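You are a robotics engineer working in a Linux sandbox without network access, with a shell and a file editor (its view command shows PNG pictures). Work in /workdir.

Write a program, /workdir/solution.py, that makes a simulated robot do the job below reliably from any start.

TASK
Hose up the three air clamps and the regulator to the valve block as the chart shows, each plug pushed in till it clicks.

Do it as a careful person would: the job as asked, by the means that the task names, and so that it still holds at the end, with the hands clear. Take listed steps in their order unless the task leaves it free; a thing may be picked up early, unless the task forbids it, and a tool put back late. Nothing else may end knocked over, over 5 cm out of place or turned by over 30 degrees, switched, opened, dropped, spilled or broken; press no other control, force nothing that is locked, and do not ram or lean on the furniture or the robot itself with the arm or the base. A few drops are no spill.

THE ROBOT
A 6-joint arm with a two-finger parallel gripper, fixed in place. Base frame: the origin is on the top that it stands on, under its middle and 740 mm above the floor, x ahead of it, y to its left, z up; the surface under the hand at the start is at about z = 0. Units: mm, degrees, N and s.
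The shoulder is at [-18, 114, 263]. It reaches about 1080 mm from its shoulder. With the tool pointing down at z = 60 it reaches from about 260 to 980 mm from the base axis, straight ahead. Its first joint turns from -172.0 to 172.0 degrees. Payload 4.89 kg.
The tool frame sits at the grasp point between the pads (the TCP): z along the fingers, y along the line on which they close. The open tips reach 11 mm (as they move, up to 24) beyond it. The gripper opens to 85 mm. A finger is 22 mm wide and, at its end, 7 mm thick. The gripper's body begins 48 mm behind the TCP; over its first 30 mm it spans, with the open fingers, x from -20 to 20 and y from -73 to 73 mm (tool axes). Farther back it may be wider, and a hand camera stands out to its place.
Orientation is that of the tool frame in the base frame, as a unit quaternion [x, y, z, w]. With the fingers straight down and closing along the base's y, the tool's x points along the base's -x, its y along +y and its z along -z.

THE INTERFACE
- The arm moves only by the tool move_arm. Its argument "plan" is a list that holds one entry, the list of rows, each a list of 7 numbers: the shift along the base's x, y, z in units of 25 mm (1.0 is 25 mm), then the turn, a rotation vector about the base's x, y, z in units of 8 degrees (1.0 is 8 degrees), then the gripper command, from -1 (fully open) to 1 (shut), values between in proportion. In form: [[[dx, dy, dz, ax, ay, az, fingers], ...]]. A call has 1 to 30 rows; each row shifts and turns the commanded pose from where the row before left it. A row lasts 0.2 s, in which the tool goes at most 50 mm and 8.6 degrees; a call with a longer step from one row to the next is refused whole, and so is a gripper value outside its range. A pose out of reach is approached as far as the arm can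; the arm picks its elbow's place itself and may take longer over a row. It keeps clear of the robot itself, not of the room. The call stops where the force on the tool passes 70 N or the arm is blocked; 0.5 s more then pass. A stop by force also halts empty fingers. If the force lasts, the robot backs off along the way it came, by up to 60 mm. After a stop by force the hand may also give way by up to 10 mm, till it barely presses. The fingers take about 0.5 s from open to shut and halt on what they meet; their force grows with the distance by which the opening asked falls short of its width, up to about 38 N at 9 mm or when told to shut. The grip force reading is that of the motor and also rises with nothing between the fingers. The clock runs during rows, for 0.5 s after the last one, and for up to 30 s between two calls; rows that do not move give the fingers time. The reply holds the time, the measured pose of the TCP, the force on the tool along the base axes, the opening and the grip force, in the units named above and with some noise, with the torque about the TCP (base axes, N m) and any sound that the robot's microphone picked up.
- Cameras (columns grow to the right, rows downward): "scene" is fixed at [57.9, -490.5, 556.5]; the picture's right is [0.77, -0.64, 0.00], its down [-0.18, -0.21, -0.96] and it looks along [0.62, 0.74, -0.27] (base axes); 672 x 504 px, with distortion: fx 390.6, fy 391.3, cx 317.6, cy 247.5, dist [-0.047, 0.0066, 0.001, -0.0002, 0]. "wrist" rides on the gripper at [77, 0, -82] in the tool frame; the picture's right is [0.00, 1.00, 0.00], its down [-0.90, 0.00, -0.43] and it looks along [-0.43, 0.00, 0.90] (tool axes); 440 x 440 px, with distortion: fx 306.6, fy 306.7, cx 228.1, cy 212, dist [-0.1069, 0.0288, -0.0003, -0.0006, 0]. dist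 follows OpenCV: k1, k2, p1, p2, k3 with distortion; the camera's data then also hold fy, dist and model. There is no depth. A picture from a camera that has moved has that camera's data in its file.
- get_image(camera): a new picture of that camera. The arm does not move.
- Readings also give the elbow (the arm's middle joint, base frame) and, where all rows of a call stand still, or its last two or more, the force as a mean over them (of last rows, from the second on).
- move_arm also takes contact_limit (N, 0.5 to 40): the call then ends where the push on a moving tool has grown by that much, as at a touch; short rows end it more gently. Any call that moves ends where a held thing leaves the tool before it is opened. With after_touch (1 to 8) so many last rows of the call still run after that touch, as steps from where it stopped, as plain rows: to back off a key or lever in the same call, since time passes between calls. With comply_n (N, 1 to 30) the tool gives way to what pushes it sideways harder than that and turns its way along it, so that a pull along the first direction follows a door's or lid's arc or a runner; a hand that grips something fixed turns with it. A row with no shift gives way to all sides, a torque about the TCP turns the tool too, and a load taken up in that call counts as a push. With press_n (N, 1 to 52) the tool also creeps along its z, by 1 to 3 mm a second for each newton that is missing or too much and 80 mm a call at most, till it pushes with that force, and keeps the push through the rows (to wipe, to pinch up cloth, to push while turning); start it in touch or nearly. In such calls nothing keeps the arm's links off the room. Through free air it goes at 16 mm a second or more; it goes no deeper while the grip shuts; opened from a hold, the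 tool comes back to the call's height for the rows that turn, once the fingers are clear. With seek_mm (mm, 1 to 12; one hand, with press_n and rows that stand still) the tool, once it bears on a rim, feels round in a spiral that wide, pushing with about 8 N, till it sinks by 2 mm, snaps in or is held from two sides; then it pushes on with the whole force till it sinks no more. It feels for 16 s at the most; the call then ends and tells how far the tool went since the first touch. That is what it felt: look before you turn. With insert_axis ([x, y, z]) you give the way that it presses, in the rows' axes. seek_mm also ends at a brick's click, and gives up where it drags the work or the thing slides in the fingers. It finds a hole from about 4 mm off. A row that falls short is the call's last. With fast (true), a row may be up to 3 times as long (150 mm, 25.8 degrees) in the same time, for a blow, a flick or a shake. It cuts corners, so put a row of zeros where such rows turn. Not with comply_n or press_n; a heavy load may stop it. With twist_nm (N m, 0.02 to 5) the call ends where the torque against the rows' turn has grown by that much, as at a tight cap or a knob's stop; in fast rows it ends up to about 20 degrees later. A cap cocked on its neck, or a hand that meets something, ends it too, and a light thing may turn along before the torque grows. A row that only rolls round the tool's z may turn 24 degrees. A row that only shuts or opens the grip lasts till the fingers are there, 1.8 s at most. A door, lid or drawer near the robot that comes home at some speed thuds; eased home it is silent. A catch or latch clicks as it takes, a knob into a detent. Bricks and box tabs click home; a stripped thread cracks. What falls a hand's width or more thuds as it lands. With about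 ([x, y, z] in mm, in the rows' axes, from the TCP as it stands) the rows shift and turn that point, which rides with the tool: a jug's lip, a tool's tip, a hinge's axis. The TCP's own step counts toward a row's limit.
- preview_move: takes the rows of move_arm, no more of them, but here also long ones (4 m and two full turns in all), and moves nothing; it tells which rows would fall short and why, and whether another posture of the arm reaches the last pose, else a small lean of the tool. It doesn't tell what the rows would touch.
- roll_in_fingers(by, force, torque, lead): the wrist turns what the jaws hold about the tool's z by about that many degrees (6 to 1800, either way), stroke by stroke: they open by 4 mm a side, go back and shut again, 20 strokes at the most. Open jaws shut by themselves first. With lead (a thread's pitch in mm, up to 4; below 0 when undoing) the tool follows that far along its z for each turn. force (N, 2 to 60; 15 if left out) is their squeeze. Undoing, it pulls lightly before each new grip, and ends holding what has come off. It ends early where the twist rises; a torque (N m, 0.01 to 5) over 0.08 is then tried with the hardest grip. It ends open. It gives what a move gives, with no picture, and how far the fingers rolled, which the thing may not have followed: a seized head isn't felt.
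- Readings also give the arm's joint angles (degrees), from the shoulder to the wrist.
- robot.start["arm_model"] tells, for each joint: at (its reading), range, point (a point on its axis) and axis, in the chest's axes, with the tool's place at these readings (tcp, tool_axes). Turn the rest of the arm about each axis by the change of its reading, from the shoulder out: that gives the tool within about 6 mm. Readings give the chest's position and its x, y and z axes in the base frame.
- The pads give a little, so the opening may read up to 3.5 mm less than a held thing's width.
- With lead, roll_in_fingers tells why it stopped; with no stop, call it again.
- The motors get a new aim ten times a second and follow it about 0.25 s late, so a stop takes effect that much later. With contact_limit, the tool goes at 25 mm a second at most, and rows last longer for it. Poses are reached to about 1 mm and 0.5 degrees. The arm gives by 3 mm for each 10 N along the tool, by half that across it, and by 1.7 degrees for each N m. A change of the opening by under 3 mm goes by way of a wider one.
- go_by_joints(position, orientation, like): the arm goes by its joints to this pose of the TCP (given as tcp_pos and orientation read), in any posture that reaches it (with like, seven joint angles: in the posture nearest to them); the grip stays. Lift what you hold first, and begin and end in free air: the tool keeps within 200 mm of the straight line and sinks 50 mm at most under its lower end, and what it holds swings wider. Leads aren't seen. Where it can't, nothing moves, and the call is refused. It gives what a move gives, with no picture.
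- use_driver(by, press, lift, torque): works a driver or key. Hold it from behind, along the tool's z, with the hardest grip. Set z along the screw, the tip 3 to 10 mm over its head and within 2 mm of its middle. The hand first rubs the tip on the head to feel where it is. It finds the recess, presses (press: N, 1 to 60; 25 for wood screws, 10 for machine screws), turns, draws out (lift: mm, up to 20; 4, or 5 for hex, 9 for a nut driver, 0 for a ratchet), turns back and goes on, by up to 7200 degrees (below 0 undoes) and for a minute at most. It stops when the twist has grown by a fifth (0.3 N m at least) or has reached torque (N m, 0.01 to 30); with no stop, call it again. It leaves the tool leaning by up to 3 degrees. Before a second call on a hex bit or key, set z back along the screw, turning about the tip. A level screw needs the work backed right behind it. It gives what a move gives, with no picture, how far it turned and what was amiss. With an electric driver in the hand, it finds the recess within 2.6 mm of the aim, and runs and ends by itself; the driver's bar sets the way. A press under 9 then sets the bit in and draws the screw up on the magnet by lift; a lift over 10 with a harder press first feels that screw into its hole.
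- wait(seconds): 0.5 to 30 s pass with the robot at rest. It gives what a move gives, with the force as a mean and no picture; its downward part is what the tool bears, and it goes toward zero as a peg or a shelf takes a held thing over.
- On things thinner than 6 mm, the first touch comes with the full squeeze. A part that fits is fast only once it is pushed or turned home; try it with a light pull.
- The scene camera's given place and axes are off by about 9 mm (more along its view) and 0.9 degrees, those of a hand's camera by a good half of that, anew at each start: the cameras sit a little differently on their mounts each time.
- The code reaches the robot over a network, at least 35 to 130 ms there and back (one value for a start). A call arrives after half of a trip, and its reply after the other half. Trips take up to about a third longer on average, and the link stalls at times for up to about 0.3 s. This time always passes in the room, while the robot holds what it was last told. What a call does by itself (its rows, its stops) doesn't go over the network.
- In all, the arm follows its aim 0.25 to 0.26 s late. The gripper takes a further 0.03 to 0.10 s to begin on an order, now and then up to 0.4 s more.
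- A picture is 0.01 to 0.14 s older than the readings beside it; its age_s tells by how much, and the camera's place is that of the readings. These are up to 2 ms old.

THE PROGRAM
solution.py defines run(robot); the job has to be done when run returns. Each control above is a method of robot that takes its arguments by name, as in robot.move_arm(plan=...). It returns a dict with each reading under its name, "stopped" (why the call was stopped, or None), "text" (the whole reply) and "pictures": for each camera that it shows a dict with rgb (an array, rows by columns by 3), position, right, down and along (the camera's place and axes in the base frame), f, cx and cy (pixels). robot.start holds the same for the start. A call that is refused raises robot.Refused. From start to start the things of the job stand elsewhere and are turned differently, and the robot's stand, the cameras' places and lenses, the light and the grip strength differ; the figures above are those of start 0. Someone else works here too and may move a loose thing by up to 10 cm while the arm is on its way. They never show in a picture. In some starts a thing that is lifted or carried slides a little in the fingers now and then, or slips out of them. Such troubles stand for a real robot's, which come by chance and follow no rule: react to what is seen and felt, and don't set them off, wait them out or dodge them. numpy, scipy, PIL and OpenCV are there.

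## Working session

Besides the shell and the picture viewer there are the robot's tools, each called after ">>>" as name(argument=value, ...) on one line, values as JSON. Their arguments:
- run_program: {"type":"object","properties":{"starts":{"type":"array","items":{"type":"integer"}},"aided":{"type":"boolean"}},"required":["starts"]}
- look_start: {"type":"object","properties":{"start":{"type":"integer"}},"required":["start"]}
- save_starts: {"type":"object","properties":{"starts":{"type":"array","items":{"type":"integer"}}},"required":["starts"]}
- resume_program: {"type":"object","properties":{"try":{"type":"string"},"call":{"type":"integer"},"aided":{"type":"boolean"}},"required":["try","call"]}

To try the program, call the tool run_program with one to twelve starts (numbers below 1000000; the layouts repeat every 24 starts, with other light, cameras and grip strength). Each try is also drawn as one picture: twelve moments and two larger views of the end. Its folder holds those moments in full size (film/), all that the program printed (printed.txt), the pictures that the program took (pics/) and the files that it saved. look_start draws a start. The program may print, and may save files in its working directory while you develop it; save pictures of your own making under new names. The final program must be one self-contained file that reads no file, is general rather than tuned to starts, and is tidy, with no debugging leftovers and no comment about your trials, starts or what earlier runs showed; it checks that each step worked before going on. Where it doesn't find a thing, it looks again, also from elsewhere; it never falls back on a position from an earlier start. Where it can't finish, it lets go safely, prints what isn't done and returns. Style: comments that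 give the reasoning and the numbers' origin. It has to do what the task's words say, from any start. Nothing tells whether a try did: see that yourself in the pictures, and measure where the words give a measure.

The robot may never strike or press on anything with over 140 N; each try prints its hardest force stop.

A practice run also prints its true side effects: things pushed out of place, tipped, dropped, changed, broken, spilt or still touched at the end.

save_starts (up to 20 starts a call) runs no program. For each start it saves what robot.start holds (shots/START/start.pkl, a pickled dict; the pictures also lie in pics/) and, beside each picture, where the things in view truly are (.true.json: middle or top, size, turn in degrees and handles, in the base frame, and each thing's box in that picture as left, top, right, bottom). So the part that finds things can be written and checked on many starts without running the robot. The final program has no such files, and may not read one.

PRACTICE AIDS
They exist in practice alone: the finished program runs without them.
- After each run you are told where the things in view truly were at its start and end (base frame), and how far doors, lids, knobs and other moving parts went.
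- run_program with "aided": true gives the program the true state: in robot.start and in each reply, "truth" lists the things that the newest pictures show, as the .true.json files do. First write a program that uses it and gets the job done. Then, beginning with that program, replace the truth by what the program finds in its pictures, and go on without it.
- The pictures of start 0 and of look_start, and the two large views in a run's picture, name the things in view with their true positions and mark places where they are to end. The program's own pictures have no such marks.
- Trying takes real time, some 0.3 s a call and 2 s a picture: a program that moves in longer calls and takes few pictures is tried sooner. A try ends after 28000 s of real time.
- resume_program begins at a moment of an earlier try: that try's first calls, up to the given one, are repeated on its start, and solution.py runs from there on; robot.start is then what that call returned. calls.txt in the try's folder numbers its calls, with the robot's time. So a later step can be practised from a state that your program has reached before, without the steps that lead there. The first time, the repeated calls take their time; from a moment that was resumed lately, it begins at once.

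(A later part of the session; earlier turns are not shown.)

```bash
cd /workdir/runs/036_start401; grep -n -B3 -A3 "STOP" out.txt | cut -c1-600; ls; grep -l "STOP" ../03*/out.txt; grep -h "STOP" ../03*/out.txt | cut -c1-300
```

```text
20-  lay [359. -87.] 13 1.5
21-#6 c95 t162 survey 381
22-  hose [b(232,-175,53|0.95), b(352,-82,8|0.94)] 3
23:STOP None True [ 147.1 -287.3  335.5] [ 140. -289.  341.] [-106.9, -19.7, 0.0, 119.7, 78.8, 82.2, -20.9]
24-#7 c101 t170 survey -187
25-  hose [r(-256,-73,2|0.96), r(-209,-71,2|0.97)] 1
26-#8 c107 t176 survey -86
--
47-#20 c225 t376 survey 182
48-  mate (y(296,-42,-37|0.98), 30, 16) 94
49-  pick y(294,-42,-38|1.00) [body a-6 l45 y0 r0 o26 e[0. 0.] c1.5] h0.3 f1 w16.8  
50:STOP None True [763.1 -84.2  69.1] [763. -94.  70.] [-29.3, 50.8, 0.0, 76.8, 104.7, 55.6, 53.6]
51-  ORANGE OPEN r0 seen [-0.2 0.5] -3 s0.96 f28.3 | [-2.3 -0.2  2.6] False | [-0.2 12.6  1.4] False on [-0.4 14.7  1.7] False home True
52-#24 c268 t457 survey 146
53-  mate (b(109,-28,-24|0.98), 46, 10) 116
--
76-#35 c391 t673 survey 165
77-  hose [b(204,-162,3|0.72)] 2
78-  options [body a-1 l35 y0 r0 o24 e[-32.   2.] x[-36.   6.] c37.8] [tube a-56 l10 y-1 r0.0 o26 e[0. 0.] c11.8]
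79:STOP stopped in row 1: the force on the tool passed its limit at 70 N (the readings are from after the stop); the commanded pose is now the measured one False [ 650.  -275.8   28.1] [ 646. -275.   26.] [-39.9, 43.8, 0.0, 94.3, 132.0, 82.1, 47.9]
80-  pick b(204,-162,3|0.72) [tube a-56 l10 y-1 r0.0 o26 e[0. 0.] c11.8] h2.7 f1 w5.1  move
81-  lay [420. -82.] -21 3.4
82-#37 c418 t731 survey 271
--
126-  mate (y(350,-66,-57|0.98), 16, 11) 85
127-  options [body a-5 l45 y10 r0 o35 e[ 39. -18.] x[ 39. -22.] c11.2] [tube a-134 l10 y11 r0.0 o24 z9 e[-3. -3.] x[0. 0.] c19.1]
128-  pick y(349,-67,-57|1.00) [body a-5 l45 y10 r0 o35 e[ 39. -18.] x[ 39. -22.] c11.2] h0.7 f6 w17.3  
129:STOP None True [862.4 -84.8  66.5] [862. -94.  67.] [-26.8, 64.4, 0.0, 50.9, 91.8, 50.9, 54.9]
130:STOP None True [862.8 -84.9  67.7] [862. -94.  68.] [-26.8, 64.5, 0.0, 50.7, 91.4, 50.9, 54.8]
131-  WHITE OPEN r0 seen [-1.0 -2.8] -8 s0.97 f27.0 | [-1.4  8.  -4. ] False on [-1.2 16.6 -2.6] False home True
132-#63 c719 t1315 survey 16
133-  hose [y(-2,-96,-6|0.97), y(45,-102,-8|0.97)] 1
--
146-  mate (b(-81,-132,66|0.96), 15, 15) 80
147-  pick b(-80,-132,65|1.00) [body a-6 l45 y0 r0 o30 e[0. 0.] c0.0] h0.4 f1 w16.8  
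148-  GREEN CLOSE r0 seen [-1.5 3.0] 1 s0.96 f27.8 | [-2.5  2.3 -1.4] False | [-0.  19.7  0.5] True
149:STOP None True [ 377.3 -284.1  342.2] [ 370. -289.  341.] [-58.6, 3.8, 0.0, 98.4, 79.0, 92.6, 34.4]
150-#77 c863 t1579 survey -187
151-  hose [r(-256,-73,0|0.96), r(-209,-71,2|0.96)] 1
152:STOP None True [ 208.9 -157.5   99.6] [ 194. -156.  101.] [-86.4, 9.8, 0.0, 140.5, 105.3, 88.9, 0.9]
153-  pick r(-209,-71,1|1.00) [body a-6 l45 y0 r0 o30 e[0. 0.] c0.0] h0.8 f2 w17.1  
154-  P r0 seen [1.0 -1.0] 0 s0.93 f24.9 | [ 0.1  5.3 -0.9] False on [-0.  16.2 -0.5] True
155-#80 c897 t1644 survey -110
156-  mate (r(-160,-94,52|0.96), 9, 9) 80
157-  pick r(-160,-94,52|1.00) [body a-6 l45 y0 r0 o30 e[0. 0.] c0.0] h1.0 f1 w17.3  
158:STOP None True [255.3 -89.4  68.1] [255. -98.  69.] [-77.5, 12.4, 0.0, 147.7, 116.0, 81.1, 8.7]
159-  REGULATOR OUT r0 seen [1.5 2.0] 0 s0.93 f26.7 | [-0.1  7.3 -0.7] False on [-0.  16.7 -0.4] True
160-#83 c932 t1710 survey 360
161-#84 c938 t1717 survey 150
calls.txt
ev
film
film.png
log.pkl
out.txt
pics
printed.txt
solution.py
../030_start11/out.txt
../030_start17/out.txt
../030_start22/out.txt
../031_start216/out.txt
../031_start224/out.txt
../031_start227/out.txt
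../031_start228/out.txt
../031_start230/out.txt
../031_start232/out.txt
../031_start233/out.txt
../031_start238/out.txt
../031_start240/out.txt
../031_start251/out.txt
../031_start256/out.txt
../031_start257/out.txt
../032_start264/out.txt
../032_start265/out.txt
../032_start266/out.txt
../032_start267/out.txt
../032_start268/out.txt
../032_start269/out.txt
../032_start275/out.txt
../032_start276/out.txt
../032_start278/out.txt
../032_start279/out.txt
../032_start280/out.txt
../032_start281/out.txt
../033_start270/out.txt
../033_start271/out.txt
../033_start272/out.txt
../033_start273/out.txt
../033_start274/out.txt
../033_start277/out.txt
../033_start282/out.txt
../033_start283/out.txt
../033_start284/out.txt
../033_start285/out.txt
../033_start286/out.txt
../033_start305/out.txt
../034_start208/out.txt
../034_start274/out.txt
../034_start287/out.txt
../034_start288/out.txt
../034_start292/out.txt
../034_start296/out.txt
../034_start299/out.txt
../034_start300/out.txt
../034_start302/out.txt
../034_start310/out.txt
../034_start329/out.txt
../035_start336/out.txt
../035_start340/out.txt
../035_start344/out.txt
../035_start347/out.txt
../035_start348/out.txt
../035_start350/out.txt
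../035_start352/out.txt
../035_start353/out.txt
../035_start358/out.txt
../035_start374/out.txt
../035_start377/out.txt
../036_start337/out.txt
../036_start338/out.txt
../036_start339/out.txt
../036_start349/out.txt
../036_start371/out.txt
../036_start372/out.txt
../036_start400/out.txt
../036_start401/out.txt
../036_start424/out.txt
../036_start425/out.txt
../036_start448/out.txt
../036_start449/out.txt
STOP None True [ 149.6 -287.4  341.8] [ 139. -290.  340.] [-106.2, -18.5, 0.0, 117.9, 76.6, 82.3, -20.3]
STOP None True [ 148.5 -287.1  340.2] [ 139. -290.  340.] [-106.8, -20.2, 0.0, 119.3, 78.3, 82.0, -20.4]
STOP None True [ 148.4 -290.1  336.7] [ 139. -290.  340.] [-106.7, -19.5, 0.0, 119.4, 79.1, 81.9, -20.2]
STOP None True [ 148.2 -286.5  341.6] [ 140. -290.  341.] [-106.6, -18.7, 0.0, 118.2, 76.6, 82.3, -20.1]
STOP None True [ 148.2 -285.9  341.8] [ 140. -290.  340.] [-106.5, -19.0, 0.0, 118.3, 76.8, 82.5, -20.0]
STOP None True [237.6 762.6  67.3] [246. 762.  68.] [56.3, 64.1, 0.0, 50.1, 85.5, 54.4, 46.8]
STOP None True [236.9 726.8  67.8] [245. 727.  68.] [54.8, 59.2, 0.0, 60.1, 89.5, 54.5, 45.3]
STOP None True [238.9 823.6  68.3] [247. 823.  69.] [57.3, 69.1, 0.0, 42.0, 89.6, 48.3, 44.9]
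STOP None True [239.6 658.2  67.8] [248. 658.  68.] [51.7, 51.9, 0.0, 74.5, 94.5, 56.6, 41.5]
STOP None True [253.7 854.9  68.6] [262. 855.  69.] [56.5, 71.2, 0.0, 40.4, 96.5, 43.4, 41.5]
STOP None True [235.  204.6  68.7] [244. 205.  70.] [11.0, 18.6, 0.0, 136.1, 111.2, 82.0, 7.8]
STOP None True [234.8 204.5  68.9] [244. 204.  70.] [10.9, 18.6, 0.0, 136.1, 111.1, 82.0, 8.1]
STOP None True [ 378.4 -290.4  340.7] [ 370. -289.  340.] [-58.7, 4.0, 0.0, 98.5, 80.3, 93.0, 33.8]
STOP None True [ 139.6 -297.7  316.7] [ 127. -290.  340.] [-106.5, -18.4, 0.0, 121.6, 84.0, 83.7, -22.0]
STOP None True [ 515.5 -105.7   67.8] [ 516. -114.   69.] [-45.7, 31.5, 0.0, 115.3, 110.8, 60.8, 34.4]
STOP None True [763.  -88.2  67.7] [763. -96.  68.] [-30.5, 52.4, 0.0, 75.0, 100.5, 52.6, 50.4]
STOP None True [621.7 -84.8  67.4] [622. -93.  68.] [-37.0, 38.9, 0.0, 101.8, 110.2, 55.8, 43.4]
STOP None True [ 145.4 -282.9  340.3] [ 140. -290.  340.] [-107.0, -20.0, 0.0, 119.1, 77.3, 82.8, -20.7]
STOP None True [186.7 813.   67.3] [195. 813.  68.] [61.0, 69.0, 0.0, 40.9, 84.0, 51.9, 51.9]
STOP None True [188.4 205.2  67.8] [197. 205.  68.] [12.9, 15.9, 0.0, 141.8, 113.6, 81.1, 9.4]
STOP None True [184.9 428.4  69.9] [194. 428.  70.] [40.5, 29.7, 0.0, 117.7, 110.6, 62.8, 31.2]
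STOP None True [184.9 428.1  68.5] [194. 428.  69.] [40.4, 29.9, 0.0, 117.7, 110.8, 62.7, 31.2]
STOP None True [188.5 676.7  67.7] [197. 677.  68.] [55.8, 50.9, 0.0, 77.1, 99.6, 54.7, 46.6]
STOP None True [185.2 536.6  69.3] [194. 536.  70.] [48.5, 38.7, 0.0, 101.2, 105.4, 58.2, 38.4]
STOP None True [233.1 762.6  68.2] [241. 763.  69.] [56.5, 63.4, 0.0, 51.5, 86.8, 54.0, 47.5]
STOP None True [233.2 763.1  69. ] [242. 763.  69.] [56.6, 63.7, 0.0, 50.8, 86.1, 54.2, 47.4]
STOP None True [180.1 676.3  69.3] [189. 676.  70.] [58.3, 47.1, 0.0, 82.7, 110.8, 60.5, 53.2]
STOP None True [184.1 572.3  66.4] [193. 572.  67.] [50.7, 41.3, 0.0, 96.7, 106.2, 56.8, 41.1]
STOP None True [185.6 775.8  68.7] [195. 776.  69.] [60.3, 59.9, 0.0, 58.8, 98.1, 54.3, 55.3]
STOP None True [ 148.4 -286.8  341.1] [ 140. -289.  341.] [-106.8, -20.0, 0.0, 119.1, 78.0, 82.1, -20.2]
STOP None True [ 763.1 -102.7   67.7] [ 763. -111.   68.] [-31.5, 52.8, 0.0, 73.9, 99.5, 53.1, 49.4]
STOP None True [726.7 -88.2  67. ] [726. -96.  67.] [-32.2, 48.7, 0.0, 82.7, 103.5, 52.9, 48.7]
STOP None True [ 378.  -285.6  343.2] [ 370. -288.  340.] [-58.6, 3.5, 0.0, 98.7, 79.9, 92.8, 34.5]
STOP None True [514.1 -84.9  68. ] [514. -94.  68.] [-44.2, 30.1, 0.0, 118.2, 114.1, 59.8, 36.6]
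STOP None True [ 865.6 -101.    68.8] [ 865. -110.   69.] [-27.7, 65.9, 0.0, 47.1, 88.4, 51.5, 53.9]
STOP None True [ 374.7 -100.6   67.8] [ 376. -108.   69.] [-59.4, 20.9, 0.0, 134.1, 114.5, 69.2, 22.8]
STOP None True [ 145.7 -281.6  338.2] [ 140. -288.  340.] [-107.1, -20.3, 0.0, 119.6, 77.7, 82.7, -20.8]
STOP None True [ 207.7 -213.6  102.9] [ 198. -209.  101.] [-97.5, 11.6, 0.0, 137.4, 104.8, 80.4, 9.8]
STOP None True [236.1 762.6  67.4] [244. 762.  68.] [56.4, 64.1, 0.0, 50.2, 85.5, 54.1, 46.7]
STOP None True [237.6 726.5  67.3] [246. 726.  68.] [54.7, 59.2, 0.0, 60.2, 89.6, 54.4, 45.2]
STOP None True [242.2 824.   68.7] [250. 824.  69.] [57.3, 69.4, 0.0, 41.0, 89.1, 49.2, 44.9]
STOP None True [238.1 855.9  67.6] [246. 856.  68.] [57.4, 70.7, 0.0, 41.9, 97.8, 43.1, 42.5]
STOP None True [238.7 373.2  67.9] [247. 373.  68.] [31.7, 29.0, 0.0, 118.6, 107.5, 68.3, 23.9]
STOP None True [237.4 254.9  67. ] [245. 255.  68.] [18.0, 22.1, 0.0, 131.0, 109.6, 77.2, 13.1]
STOP None True [ 147.7 -287.3  339.4] [ 139. -288.  341.] [-106.9, -20.2, 0.0, 119.4, 78.6, 82.0, -20.3]
STOP None True [ 138.8 -298.3  315.1] [ 126. -288.  341.] [-106.4, -18.1, 0.0, 121.6, 84.2, 83.9, -22.4]
STOP None True [763.2 -88.   67.7] [763. -96.  68.] [-30.5, 52.4, 0.0, 74.9, 100.4, 52.6, 49.9]
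STOP None True [621.9 -85.   65.8] [622. -93.  66.] [-36.9, 39.0, 0.0, 101.8, 110.5, 56.0, 43.7]
STOP None True [657.9 -84.9  66.5] [658. -94.  67.] [-34.9, 42.0, 0.0, 95.7, 108.7, 55.2, 45.6]
STOP None True [ 859.8 -105.4   68. ] [ 860. -114.   69.] [-28.1, 65.3, 0.0, 48.5, 88.9, 51.7, 52.7]
STOP None True [ 375.8 -282.9  340.1] [ 369. -288.  341.] [-58.7, 3.6, 0.0, 99.0, 79.4, 92.7, 34.6]
STOP None True [441.7 -89.8  68.8] [441. -98.  70.] [-51.1, 24.8, 0.0, 127.4, 114.9, 63.8, 29.9]
STOP None True [441.5 -92.4  68.9] [ 441. -101.   70.] [-51.4, 24.6, 0.0, 127.5, 115.3, 63.9, 29.9]
STOP None True [188.7 677.3  67.5] [197. 677.  68.] [55.7, 51.4, 0.0, 76.4, 98.2, 54.4, 45.7]
STOP None True [186.3 813.2  67.6] [194. 813.  68.] [61.0, 69.2, 0.0, 40.4, 83.5, 52.0, 52.0]
STOP None True [ 148.4 -289.4  341.2] [ 140. -289.  341.] [-106.6, -19.6, 0.0, 118.8, 78.3, 82.1, -20.2]
STOP None True [478.9 -85.   69.2] [479. -94.  70.] [-47.2, 27.5, 0.0, 122.5, 113.9, 61.5, 33.3]
STOP None True [ 728.7 -100.8   69.3] [ 729. -109.   71.] [-33.0, 48.8, 0.0, 81.8, 103.0, 53.1, 47.7]
STOP None True [240.4 622.3  69.1] [249. 622.  70.] [50.3, 47.1, 0.0, 83.3, 100.6, 58.9, 41.5]
STOP None True [236.2 586.3  65. ] [245. 586.  66.] [48.1, 45.3, 0.0, 88.3, 99.7, 58.5, 38.1]
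STOP None True [ 622.1 -134.9   66.7] [ 622. -144.   68.] [-40.5, 41.1, 0.0, 96.8, 104.9, 57.8, 39.5]
STOP None True [ 863.3 -137.5   67.9] [ 863. -146.   68.] [-30.0, 67.9, 0.0, 42.9, 84.3, 52.3, 51.0]
STOP None True [ 552.1 -154.3   67.8] [ 553. -162.   69.] [-46.6, 36.2, 0.0, 105.7, 106.0, 60.9, 33.9]
STOP None True [ 255.3 -138.7   67.7] [ 255. -147.   68.] [-79.0, 16.2, 0.0, 141.1, 113.1, 82.6, 7.9]
STOP None True [ 862.5 -135.2   67.6] [ 862. -143.   68.] [-29.9, 67.4, 0.0, 44.1, 85.5, 52.0, 51.1]
STOP None True [ 586.4 -134.5   69.6] [ 586. -143.   70.] [-42.0, 36.4, 0.0, 104.1, 110.2, 60.8, 39.6]
STOP None True [ 586.3 -134.5   69.9] [ 586. -143.   70.] [-42.1, 36.4, 0.0, 104.2, 110.1, 60.5, 39.4]
STOP None True [ 446.6 -134.9   73.3] [ 447. -144.   73.] [-54.1, 26.5, 0.0, 122.2, 110.6, 65.7, 27.5]
STOP None True [ 446.5 -134.7   72. ] [ 446. -143.   72.] [-53.9, 27.0, 0.0, 121.7, 109.9, 65.8, 27.2]
STOP None True [ 442.  -135.    67.9] [ 442. -143.   68.] [-54.7, 27.1, 0.0, 122.7, 111.1, 65.7, 26.7]
STOP None True [ 442.1 -135.    67.5] [ 442. -144.   68.] [-54.4, 27.1, 0.0, 122.6, 111.3, 66.1, 27.1]
STOP None True [249.4 764.   70.1] [258. 764.  71.] [55.6, 65.0, 0.0, 48.0, 83.6, 54.1, 45.8]
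STOP None True [234.7 763.3  68.1] [244. 763.  69.] [56.9, 63.2, 0.0, 51.2, 87.5, 55.7, 49.0]
STOP None True [234.7 763.2  68.8] [244. 763.  69.] [56.9, 63.4, 0.0, 50.9, 87.0, 55.6, 48.6]
STOP None True [235.3 823.8  68.1] [244. 823.  68.] [57.6, 69.4, 0.0, 41.3, 88.8, 48.8, 44.7]
STOP None True [238.7 657.9  68. ] [247. 658.  68.] [51.6, 51.6, 0.0, 75.3, 95.4, 56.3, 42.2]
STOP None True [235.1 857.5  66.6] [243. 857.  67.] [57.8, 70.9, 0.0, 41.3, 97.5, 43.7, 43.3]
STOP None True [235.5 255.1  67.6] [244. 255.  68.] [18.3, 21.7, 0.0, 131.4, 110.1, 77.3, 13.1]
STOP None True [238.4 762.5  67.9] [247. 762.  69.] [56.1, 64.4, 0.0, 49.7, 84.7, 53.7, 46.1]
STOP None True [235.5 726.6  65.8] [245. 727.  66.] [55.0, 59.1, 0.0, 60.6, 90.5, 54.9, 46.0]
STOP None True [234.8 513.7  67.3] [244. 514.  68.] [43.5, 38.9, 0.0, 100.3, 103.3, 60.8, 34.0]
STOP None True [235.  513.7  67.4] [244. 514.  68.] [43.6, 38.6, 0.0, 100.6, 104.1, 61.0, 34.1]
STOP None True [293.3 767.1  39.9] [289. 765.  31.] [54.4, 76.8, 0.0, 26.7, 69.1, 59.5, 36.0]
STOP None True [416.4 483.1 355.5] [423. 479. 354.] [26.0, 9.7, 0.0, 99.2, 105.9, 53.4, 20.2]
STOP None True [252.6 855.8  69. ] [262. 855.  70.] [56.6, 71.4, 0.0, 39.9, 96.0, 43.5, 41.9]
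STOP None True [233.3 373.8  71.8] [242. 374.  73.] [34.3, 24.4, 0.0, 123.0, 116.2, 71.3, 28.6]
STOP None True [430.9 243.1 337.2] [439. 241. 341.] [6.6, -2.0, 0.0, 106.6, 88.5, 74.4, 2.1]
STOP None True [257.  431.9 106.6] [266. 433. 107.] [42.3, 34.9, 0.0, 97.9, 88.3, 77.3, -1.8]
STOP None True [251.9 764.8  71.3] [260. 764.  72.] [55.5, 65.5, 0.0, 46.7, 82.5, 54.4, 45.9]
STOP None True [253.2 621.9  68.6] [261. 622.  69.] [48.9, 48.8, 0.0, 80.5, 96.2, 57.6, 39.2]
STOP None True [244.7 658.4  69. ] [253. 657.  69.] [51.2, 52.0, 0.0, 74.4, 94.4, 56.3, 41.5]
STOP None True [233.9 658.3  70.2] [243. 658.  71.] [53.1, 48.7, 0.0, 79.5, 103.5, 59.6, 46.7]
STOP None True [233.8 658.3  70.2] [242. 658.  71.] [53.1, 48.4, 0.0, 80.0, 104.2, 59.5, 46.9]
STOP None True [252.2 855.3  67.9] [261. 855.  70.] [56.6, 71.7, 0.0, 39.5, 95.4, 43.4, 41.9]
STOP None True [253.5 588.6  70.6] [261. 588.  72.] [47.1, 45.6, 0.0, 86.3, 98.0, 59.0, 37.4]
STOP None True [249.6 373.6  67.7] [258. 372.  68.] [30.8, 29.6, 0.0, 117.3, 106.6, 68.3, 22.8]
STOP None True [236.  255.7  68.3] [244. 256.  69.] [18.0, 21.6, 0.0, 131.4, 110.0, 77.0, 13.3]
STOP None True [ 147.9 -288.   337.3] [ 140. -289.  341.] [-106.8, -19.8, 0.0, 119.5, 78.8, 82.1, -20.2]
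STOP None True [ 141.  -304.9  315.4] [ 127. -289.  341.] [-105.9, -16.7, 0.0, 120.7, 84.2, 83.4, -22.0]
STOP None True [514.6 -86.5  67.7] [514. -95.  68.] [-44.2, 30.7, 0.0, 117.2, 112.6, 60.0, 35.7]
STOP None True [621.9 -84.8  66.8] [622. -94.  67.] [-36.9, 38.9, 0.0, 101.7, 110.3, 55.9, 43.7]
STOP None True [826.8 -90.7  68.3] [827. -99.  69.] [-28.3, 59.9, 0.0, 59.8, 94.4, 51.7, 52.9]
STOP None True [ 657.  -106.3   68.4] [ 659. -114.   70.] [-36.6, 42.7, 0.0, 93.7, 105.9, 55.7, 43.6]
< truncated lines 235-612 >
...2.  68.] [56.3, 64.0, 0.0, 50.3, 85.6, 54.3, 46.8]
STOP None True [236.2 726.3  68.4] [244. 726.  69.] [54.8, 58.9, 0.0, 60.6, 90.0, 54.5, 45.0]
STOP None True [238.1 762.5  68.1] [247. 762.  69.] [56.2, 64.0, 0.0, 50.2, 85.4, 54.0, 47.0]
STOP None True [234.9 513.8  67.5] [244. 514.  68.] [43.7, 38.8, 0.0, 100.3, 103.7, 61.1, 34.3]
STOP None True [239.6 857.   66. ] [248. 856.  66.] [57.4, 71.3, 0.0, 40.7, 96.8, 43.4, 42.6]
STOP None True [234.9 514.   69.7] [244. 514.  70.] [43.6, 38.5, 0.0, 100.4, 103.5, 60.9, 34.4]
STOP None True [231.9 324.1  71.4] [240. 324.  72.] [29.1, 20.6, 0.0, 129.2, 117.7, 74.3, 24.4]
STOP None True [234.9 287.6  68. ] [243. 288.  69.] [23.1, 21.8, 0.0, 129.8, 112.4, 75.2, 17.6]
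STOP None True [238.1 322.5  69.2] [246. 323.  70.] [26.2, 25.1, 0.0, 125.0, 109.4, 71.5, 19.7]
STOP None True [ 148.5 -288.5  339.2] [ 140. -289.  341.] [-106.7, -19.8, 0.0, 119.2, 78.5, 82.0, -20.3]
STOP None True [ 141.2 -300.   318.4] [ 127. -289.  341.] [-105.9, -17.8, 0.0, 120.9, 83.7, 83.8, -21.5]
STOP None True [621.7 -89.8  71. ] [622. -99.  72.] [-36.4, 37.2, 0.0, 103.1, 113.9, 58.4, 46.2]
STOP None True [621.8 -89.4  73.3] [622. -98.  74.] [-36.4, 36.8, 0.0, 103.4, 114.2, 58.3, 46.3]
STOP None True [863.1 -87.5  67.7] [863. -96.  68.] [-26.9, 65.1, 0.0, 49.2, 89.8, 51.2, 54.3]
STOP None True [ 147.  -280.6  342.1] [ 140. -289.  341.] [-106.9, -20.4, 0.0, 119.1, 76.9, 82.7, -20.4]
STOP None True [442.3 -90.3  70.6] [442. -99.  71.] [-50.1, 23.5, 0.0, 128.0, 117.0, 65.2, 31.7]
STOP None True [442.5 -94.   71.3] [ 443. -103.   72.] [-50.5, 23.5, 0.0, 127.8, 116.8, 65.3, 31.6]
STOP None True [337.2 -85.1  68.6] [337. -94.  69.] [-63.6, 17.1, 0.0, 140.3, 116.2, 71.6, 19.4]
STOP None True [184.6 713.9  65.7] [194. 714.  66.] [57.6, 55.2, 0.0, 69.1, 96.3, 53.9, 48.2]
STOP None True [181.7 572.1  71.2] [190. 572.  72.] [51.6, 39.2, 0.0, 98.9, 110.7, 58.7, 44.3]
STOP None True [182.1 776.9  66.9] [191. 777.  68.] [60.3, 61.8, 0.0, 55.5, 93.1, 53.1, 52.4]
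STOP None True [182.7 288.3  68.7] [192. 289.  70.] [25.4, 20.5, 0.0, 134.3, 112.5, 72.3, 18.4]
STOP None True [234.  763.3  70.3] [243. 763.  71.] [57.5, 62.4, 0.0, 51.9, 89.2, 57.8, 49.9]
STOP None True [234.9 763.1  70.9] [243. 763.  71.] [57.6, 62.1, 0.0, 52.3, 89.8, 58.1, 50.4]
STOP None True [238.4 255.4  67.4] [247. 255.  68.] [18.1, 22.1, 0.0, 130.8, 109.6, 77.3, 13.1]
  level h10.6 w15.3STOP stopped in row 3: the held thing left the tool; the commanded pose is now the measured one False [282.2 842.1  29.1] [280. 843.  23.] [55.7, 80.1, 0.0, 24.6, 82.4, 49.5, 57.7]
STOP None True [276.  778.7 107.3] [271. 787. 106.] [64.7, 80.0, 0.0, 5.3, 60.0, 89.2, -5.2]
STOP None True [275.6 754.5  35. ] [271. 753.  27.] [63.7, 71.9, 0.0, 32.7, 79.7, 88.2, 3.4]
STOP None True [235.1 727.4  67.4] [244. 727.  68.] [55.0, 59.2, 0.0, 60.1, 89.7, 54.8, 45.6]
STOP None True [234.9 856.7  67.1] [244. 856.  68.] [57.7, 70.4, 0.0, 42.5, 98.7, 43.5, 43.5]
STOP None True [ 148.8 -290.   340. ] [ 140. -289.  341.] [-106.5, -19.5, 0.0, 118.9, 78.6, 82.0, -19.8]
STOP None True [513.7 -85.4  66.1] [514. -95.  67.] [-44.3, 30.3, 0.0, 118.3, 114.4, 59.8, 36.6]
STOP None True [ 146.8 -281.4  340.3] [ 140. -289.  341.] [-107.0, -20.1, 0.0, 119.2, 77.1, 82.5, -20.6]
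STOP None True [ 206.8 -214.6  104.1] [ 196. -210.  102.] [-98.0, 11.2, 0.0, 137.6, 104.7, 80.2, 9.9]
STOP None True [586.4 -84.9  69.8] [586. -94.  70.] [-39.1, 35.8, 0.0, 107.2, 111.1, 57.0, 41.3]
STOP None True [ 378.1 -288.   338.7] [ 370. -288.  341.] [-58.7, 4.0, 0.0, 98.8, 80.2, 92.9, 34.3]
STOP None True [621.9 -86.8  68. ] [622. -96.  69.] [-36.9, 38.7, 0.0, 101.7, 110.4, 56.3, 43.9]
STOP None True [862.1 -86.2  68. ] [862. -95.  68.] [-26.3, 63.4, 0.0, 52.0, 94.2, 53.4, 57.4]
STOP None True [ 147.7 -281.1  341.9] [ 140. -288.  341.] [-106.7, -20.2, 0.0, 119.0, 76.9, 82.7, -20.0]
STOP None True [ 208.  -154.1  102.4] [ 194. -155.  102.] [-86.3, 8.7, 0.0, 141.0, 105.0, 89.1, 0.2]
STOP None True [239.5 255.6  67.9] [248. 256.  68.] [18.2, 21.9, 0.0, 130.8, 109.7, 77.4, 13.0]
STOP None True [241.  763.3  68.1] [249. 763.  68.] [56.1, 64.4, 0.0, 49.5, 84.9, 54.1, 46.8]
STOP None True [235.7 726.4  67.6] [244. 726.  68.] [54.9, 59.0, 0.0, 60.6, 90.2, 54.8, 45.4]
STOP None True [238.3 856.6  66.4] [246. 856.  67.] [57.6, 70.6, 0.0, 42.1, 98.6, 43.7, 43.0]
STOP None True [236.2 287.   66.9] [245. 287.  68.] [22.3, 23.4, 0.0, 128.5, 110.0, 74.5, 16.4]
STOP None True [237.5 463.7  66.2] [246. 464.  67.] [39.9, 35.2, 0.0, 107.3, 105.6, 63.4, 31.0]
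STOP None True [ 148.7 -289.4  340.6] [ 140. -289.  341.] [-106.5, -19.6, 0.0, 118.9, 78.4, 82.1, -20.1]
STOP None True [ 140.5 -298.8  317.8] [ 127. -289.  341.] [-106.0, -17.8, 0.0, 121.0, 83.6, 83.9, -21.5]
STOP None True [622.2 -84.4  68.1] [622. -93.  69.] [-35.9, 38.0, 0.0, 102.2, 112.5, 58.3, 45.9]
STOP None True [826.7 -83.4  70. ] [827. -92.  70.] [-26.3, 56.7, 0.0, 64.4, 103.5, 57.3, 58.3]
STOP None True [862.7 -86.3  68.7] [863. -94.  69.] [-26.9, 64.5, 0.0, 50.3, 91.1, 51.1, 55.2]
STOP None True [ 144.3 -280.2  342.3] [ 140. -289.  341.] [-107.0, -19.9, 0.0, 118.7, 76.3, 83.3, -20.7]
STOP None True [187.6 712.9  69. ] [197. 713.  70.] [59.1, 52.1, 0.0, 72.8, 104.2, 59.5, 53.1]
STOP None True [184.7 776.6  68.3] [194. 777.  69.] [60.2, 62.1, 0.0, 54.5, 92.0, 53.5, 52.2]
STOP None True [184.9 776.8  68.6] [194. 777.  69.] [60.2, 62.1, 0.0, 54.4, 91.9, 53.8, 52.6]
STOP None True [189.7 812.7  68.2] [198. 813.  69.] [60.8, 69.1, 0.0, 40.4, 83.5, 51.8, 51.6]
STOP None True [187.7 205.4  68.2] [197. 205.  69.] [12.9, 15.9, 0.0, 141.8, 113.5, 81.1, 9.2]
STOP None True [436.2 474.  348.5] [438. 472. 341.] [30.4, 16.1, 0.0, 86.2, 93.4, 69.6, 26.6]
STOP None True [235.1 762.6  68.9] [244. 762.  69.] [56.7, 62.4, 0.0, 53.0, 89.6, 55.3, 49.2]
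STOP None True [235.3 621.5  68.7] [244. 621.  70.] [49.9, 47.7, 0.0, 83.0, 98.5, 56.9, 40.4]
STOP None True [234.9 621.6  68.8] [243. 622.  69.] [50.0, 47.8, 0.0, 82.7, 98.2, 57.2, 40.5]
STOP None True [234.9 255.1  67.9] [243. 255.  69.] [18.3, 21.5, 0.0, 131.5, 110.2, 77.3, 13.4]
STOP None True [234.8 254.9  67.9] [244. 255.  68.] [18.2, 21.5, 0.0, 131.6, 110.2, 77.2, 13.3]
STOP None True [188.  323.8  70. ] [197. 324.  71.] [30.7, 20.2, 0.0, 132.3, 116.9, 71.0, 23.7]
STOP None True [188.8 324.3  71.2] [198. 324.  72.] [30.8, 20.2, 0.0, 132.0, 116.4, 71.1, 23.8]
STOP None True [183.  499.9  69.4] [192. 500.  70.] [46.2, 35.2, 0.0, 107.7, 108.3, 59.3, 36.7]
STOP None True [187.4 712.8  69. ] [197. 713.  70.] [57.4, 54.8, 0.0, 69.4, 96.4, 53.9, 48.3]
STOP None True [189.5 776.4  69.2] [198. 776.  70.] [59.9, 61.6, 0.0, 55.3, 93.3, 53.8, 52.3]
STOP None True [188.4 776.5  69.3] [197. 776.  70.] [60.1, 61.3, 0.0, 55.7, 94.0, 54.2, 52.6]
STOP None True [ 149.3 -286.7  341.6] [ 141. -289.  341.] [-106.9, -20.2, 0.0, 119.1, 78.0, 81.7, -20.7]
STOP None True [763.  -87.2  68.4] [763. -95.  69.] [-29.8, 51.0, 0.0, 77.1, 104.8, 54.7, 53.4]
STOP None True [622.4 -89.1  77.5] [622. -99.  78.] [-35.2, 35.9, 0.0, 103.0, 114.7, 61.1, 48.7]
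STOP None True [622.6 -82.9  75.6] [623. -91.  76.] [-34.5, 35.7, 0.0, 103.8, 116.3, 61.2, 50.1]
STOP None True [622.  -84.9  66.8] [622. -94.  67.] [-36.9, 38.9, 0.0, 101.8, 110.4, 56.0, 43.6]
STOP None True [827.6 -89.1  66.9] [827. -97.  67.] [-28.0, 60.3, 0.0, 58.8, 93.5, 52.3, 52.9]
STOP None True [658.2 -84.9  67.9] [658. -93.  69.] [-35.0, 42.2, 0.0, 95.3, 107.7, 54.9, 45.1]
STOP None True [ 208.5 -153.5  103.1] [ 195. -157.  102.] [-85.6, 9.2, 0.0, 140.4, 104.3, 89.5, 0.5]
STOP None True [657.6 -87.9  67.3] [658. -97.  68.] [-35.1, 41.9, 0.0, 95.7, 108.7, 55.2, 45.9]
STOP None True [ 147.5 -284.2  343.3] [ 140. -289.  343.] [-107.2, -20.7, 0.0, 119.2, 77.6, 82.1, -20.8]
STOP None True [514.2 -84.9  66.7] [514. -94.  67.] [-44.1, 30.4, 0.0, 117.9, 113.9, 59.9, 36.0]
STOP None True [727.2 -86.9  66.8] [727. -95.  67.] [-31.8, 48.7, 0.0, 82.4, 103.5, 53.7, 48.8]
STOP None True [862.3 -86.4  66.9] [862. -95.  68.] [-26.9, 64.7, 0.0, 50.1, 90.7, 51.0, 54.5]
STOP None True [ 381.4 -283.3  344.6] [ 370. -288.  343.] [-58.2, 4.0, 0.0, 97.9, 78.8, 92.5, 34.7]
STOP None True [ 208.2 -212.2  101.6] [ 197. -208.  103.] [-97.8, 11.6, 0.0, 137.7, 105.0, 80.1, 9.7]
STOP None True [236.6 762.8  68.8] [245. 763.  69.] [56.3, 63.8, 0.0, 50.5, 85.8, 54.1, 46.9]
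STOP None True [235.1 621.3  68.6] [244. 621.  69.] [50.1, 47.5, 0.0, 83.1, 98.9, 57.4, 41.0]
STOP None True [234.8 621.6  68.7] [244. 622.  69.] [50.1, 47.6, 0.0, 82.9, 98.7, 57.5, 41.2]
STOP None True [236.9 857.   66.7] [246. 857.  67.] [57.6, 70.9, 0.0, 41.4, 97.4, 43.4, 42.9]
STOP None True [ 149.2 -288.   340.7] [ 140. -288.  341.] [-106.5, -19.8, 0.0, 118.9, 78.2, 82.0, -19.7]
STOP None True [ 762.7 -134.4   68.5] [ 763. -143.   69.] [-33.0, 53.2, 0.0, 71.9, 99.0, 55.9, 49.1]
STOP None True [ 254.5 -137.8   68.2] [ 255. -146.   69.] [-79.6, 15.9, 0.0, 141.6, 113.2, 82.3, 7.4]
STOP None True [ 827.1 -140.3   67.5] [ 827. -148.   68.] [-31.3, 62.6, 0.0, 53.7, 88.8, 53.1, 49.5]
STOP None True [ 862.3 -136.7   67.9] [ 862. -145.   68.] [-30.0, 67.0, 0.0, 44.9, 86.3, 52.0, 51.3]
STOP None True [234.9 726.2  68.9] [244. 726.  69.] [55.0, 58.5, 0.0, 61.2, 91.0, 54.8, 45.8]
STOP None True [236.9 823.5  67.1] [245. 823.  68.] [57.4, 69.2, 0.0, 41.9, 89.6, 48.6, 45.4]
STOP None True [238.1 549.5  67.7] [246. 550.  68.] [45.7, 41.6, 0.0, 94.9, 102.3, 59.6, 36.3]
STOP None True [ 827.3 -139.    68.1] [ 827. -147.   69.] [-31.3, 62.6, 0.0, 53.6, 88.5, 53.1, 49.4]
STOP None True [ 862.6 -136.1   68.4] [ 862. -144.   69.] [-29.9, 67.4, 0.0, 43.9, 85.3, 52.3, 51.3]
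STOP None True [ 373.  -134.9   69.9] [ 373. -143.   71.] [-62.1, 22.2, 0.0, 130.5, 111.7, 70.8, 20.9]
STOP None True [ 140.2 -292.9  323. ] [ 127. -289.  341.] [-106.5, -18.8, 0.0, 120.9, 82.1, 83.8, -24.0]
STOP None True [622.3 -84.8  70.2] [623. -94.  71.] [-36.8, 38.6, 0.0, 101.6, 109.8, 56.1, 43.6]
STOP None True [622.6 -84.7  70.4] [623. -93.  71.] [-36.8, 38.6, 0.0, 101.7, 110.0, 56.0, 43.8]
STOP None True [827.  -84.9  68.1] [827. -93.  68.] [-28.0, 59.5, 0.0, 60.6, 95.3, 51.5, 53.2]
STOP None True [ 553.1 -276.6  355.5] [ 557. -274.  349.] [-56.7, 4.3, 0.0, 104.1, 107.8, 58.6, 28.9]
STOP None True [ 145.9 -288.9  334.8] [ 137. -289.  341.] [-106.6, -19.7, 0.0, 119.8, 79.6, 82.7, -21.2]
STOP None True [ 378.1 -282.7  343.7] [ 370. -289.  341.] [-58.4, 3.7, 0.0, 98.3, 78.8, 92.6, 34.6]
STOP None True [185.3 428.1  68.8] [193. 428.  70.] [40.9, 28.2, 0.0, 119.8, 115.2, 63.6, 32.7]
STOP None True [183.8 713.3  66.5] [193. 713.  67.] [57.6, 54.7, 0.0, 70.0, 97.3, 53.6, 48.8]
STOP None True [185.1 572.1  69.5] [194. 572.  70.] [51.8, 39.3, 0.0, 98.6, 111.1, 60.0, 44.5]
  level h11.5 w23.6STOP None True [231.8 672.3  37.7] [229. 674.  30.] [50.7, 49.5, 0.0, 107.7, 176.0, 48.8, 117.6]
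STOP None True [188.7 813.2  67.6] [198. 813.  68.] [60.9, 68.9, 0.0, 41.0, 84.3, 51.9, 51.8]
STOP None True [192.1 813.2  68.8] [201. 813.  70.] [60.7, 69.3, 0.0, 40.0, 83.2, 52.0, 51.4]
STOP None True [182.2 535.6  69.6] [191. 535.  70.] [49.1, 35.7, 0.0, 106.2, 114.7, 59.0, 40.9]
STOP None True [185.9 392.4  69.4] [194. 393.  70.] [37.6, 25.8, 0.0, 123.8, 114.8, 65.7, 29.8]
STOP None True [185.3 205.6  68.8] [195. 206.  69.] [12.9, 15.5, 0.0, 142.2, 113.7, 80.9, 9.4]
STOP None True [182.2 428.5  69.4] [191. 429.  70.] [42.1, 28.0, 0.0, 119.3, 114.9, 65.1, 34.7]
STOP None True [185.2 776.9  67.7] [193. 777.  68.] [60.0, 62.9, 0.0, 53.1, 89.8, 52.7, 51.3]
STOP None True [ 147.1 -287.3  335.5] [ 140. -289.  341.] [-106.9, -19.7, 0.0, 119.7, 78.8, 82.2, -20.9]
STOP None True [763.1 -84.2  69.1] [763. -94.  70.] [-29.3, 50.8, 0.0, 76.8, 104.7, 55.6, 53.6]
STOP stopped in row 1: the force on the tool passed its limit at 70 N (the readings are from after the stop); the commanded pose is now the measured one False [ 650.  -275.8   28.1] [ 646. -275.   26.] [-39.9, 43.8, 0.0, 94.3, 132.0, 82.1, 47.9]
STOP None True [862.4 -84.8  66.5] [862. -94.  67.] [-26.8, 64.4, 0.0, 50.9, 91.8, 50.9, 54.9]
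STOP None True [862.8 -84.9  67.7] [862. -94.  68.] [-26.8, 64.5, 0.0, 50.7, 91.4, 50.9, 54.8]
STOP None True [ 377.3 -284.1  342.2] [ 370. -289.  341.] [-58.6, 3.8, 0.0, 98.4, 79.0, 92.6, 34.4]
STOP None True [ 208.9 -157.5   99.6] [ 194. -156.  101.] [-86.4, 9.8, 0.0, 140.5, 105.3, 88.9, 0.9]
STOP None True [255.3 -89.4  68.1] [255. -98.  69.] [-77.5, 12.4, 0.0, 147.7, 116.0, 81.1, 8.7]
STOP None True [182.8 572.5  68.6] [192. 572.  69.] [50.9, 41.3, 0.0, 96.2, 105.3, 56.9, 40.7]
STOP None True [ 148.4 -291.7  338.6] [ 141. -289.  341.] [-106.6, -19.2, 0.0, 118.9, 78.7, 81.9, -20.5]
STOP None True [726.7 -84.9  68. ] [727. -93.  68.] [-31.8, 48.6, 0.0, 82.5, 103.1, 53.2, 48.7]
STOP None True [ 565.3 -270.5  353.6] [ 571. -274.  349.] [-55.2, 5.3, 0.0, 103.5, 108.8, 58.4, 30.4]
STOP None True [826.2 -89.6  70.8] [826. -99.  72.] [-27.3, 57.3, 0.0, 63.5, 101.3, 55.3, 57.3]
STOP None True [826.6 -88.5  73.5] [826. -98.  74.] [-27.1, 57.1, 0.0, 63.5, 101.2, 55.5, 57.6]
STOP None True [658.3 -96.3  69.2] [ 658. -106.   70.] [-35.1, 41.5, 0.0, 95.1, 109.0, 57.2, 46.6]
STOP None True [657.9 -92.5  68.8] [ 658. -101.   70.] [-34.8, 41.4, 0.0, 95.6, 109.6, 57.1, 47.1]
STOP None True [ 148.3 -282.7  337.4] [ 141. -289.  341.] [-107.0, -19.8, 0.0, 119.4, 77.4, 82.2, -20.5]
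STOP None True [ 207.6 -154.   105.6] [ 194. -155.  102.] [-86.9, 8.3, 0.0, 140.8, 104.0, 88.8, 1.2]
STOP None True [255.1 -85.9  68. ] [255. -94.  69.] [-77.1, 12.3, 0.0, 148.0, 116.0, 81.2, 9.3]
STOP None True [383.9 655.7 347.3] [388. 653. 341.] [51.5, 49.5, 0.0, 30.3, 58.5, 85.1, 52.9]
STOP None True [238.3 571.3  75.3] [237. 577.  82.] [45.6, 43.6, 0.0, 91.3, 98.4, 55.3, 64.7]
STOP None True [209.3 522.1  27.1] [203. 518.  21.] [45.4, 42.2, 0.0, 103.3, 112.0, 58.5, 37.6]
STOP None True [275.6 619.2 102.5] [283. 614. 102.] [43.4, 38.9, 0.0, 101.2, 128.8, 46.2, 73.7]
STOP None True [186.  571.8  68.4] [195. 572.  69.] [51.2, 39.9, 0.0, 98.1, 109.6, 58.6, 43.3]
STOP None True [186.  812.9  68.3] [194. 813.  69.] [61.0, 68.9, 0.0, 40.8, 83.9, 51.8, 51.8]
STOP None True [185.8 323.   66.9] [194. 323.  68.] [29.6, 22.9, 0.0, 130.5, 112.8, 69.5, 22.3]
STOP None True [184.4 499.8  69.5] [193. 500.  70.] [46.8, 34.0, 0.0, 109.1, 111.9, 60.9, 38.5]
STOP None True [186.6 500.1  69.7] [195. 500.  71.] [46.8, 34.1, 0.0, 108.7, 111.6, 61.4, 38.6]
STOP None True [186.3 205.1  67.9] [195. 205.  68.] [12.8, 15.9, 0.0, 141.9, 113.5, 81.0, 9.5]
STOP None True [ 149.1 -289.3  340.2] [ 140. -290.  341.] [-106.5, -19.6, 0.0, 118.9, 78.4, 82.0, -19.8]
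STOP None True [ 771.1 -199.8   42.6] [ 770. -200.   33.] [-28.4, 47.9, 0.0, 99.1, 171.8, 83.2, 165.1]
STOP None True [338.  -90.2  68. ] [338. -98.  68.] [-63.4, 17.9, 0.0, 139.1, 115.3, 72.2, 19.3]
STOP None True [ 148.4 -282.9  336.2] [ 140. -290.  341.] [-106.9, -19.4, 0.0, 119.4, 77.3, 82.2, -20.2]
STOP None True [ 208.8 -156.2  104.7] [ 193. -156.  101.] [-86.3, 8.5, 0.0, 140.6, 104.4, 88.9, 1.4]
```

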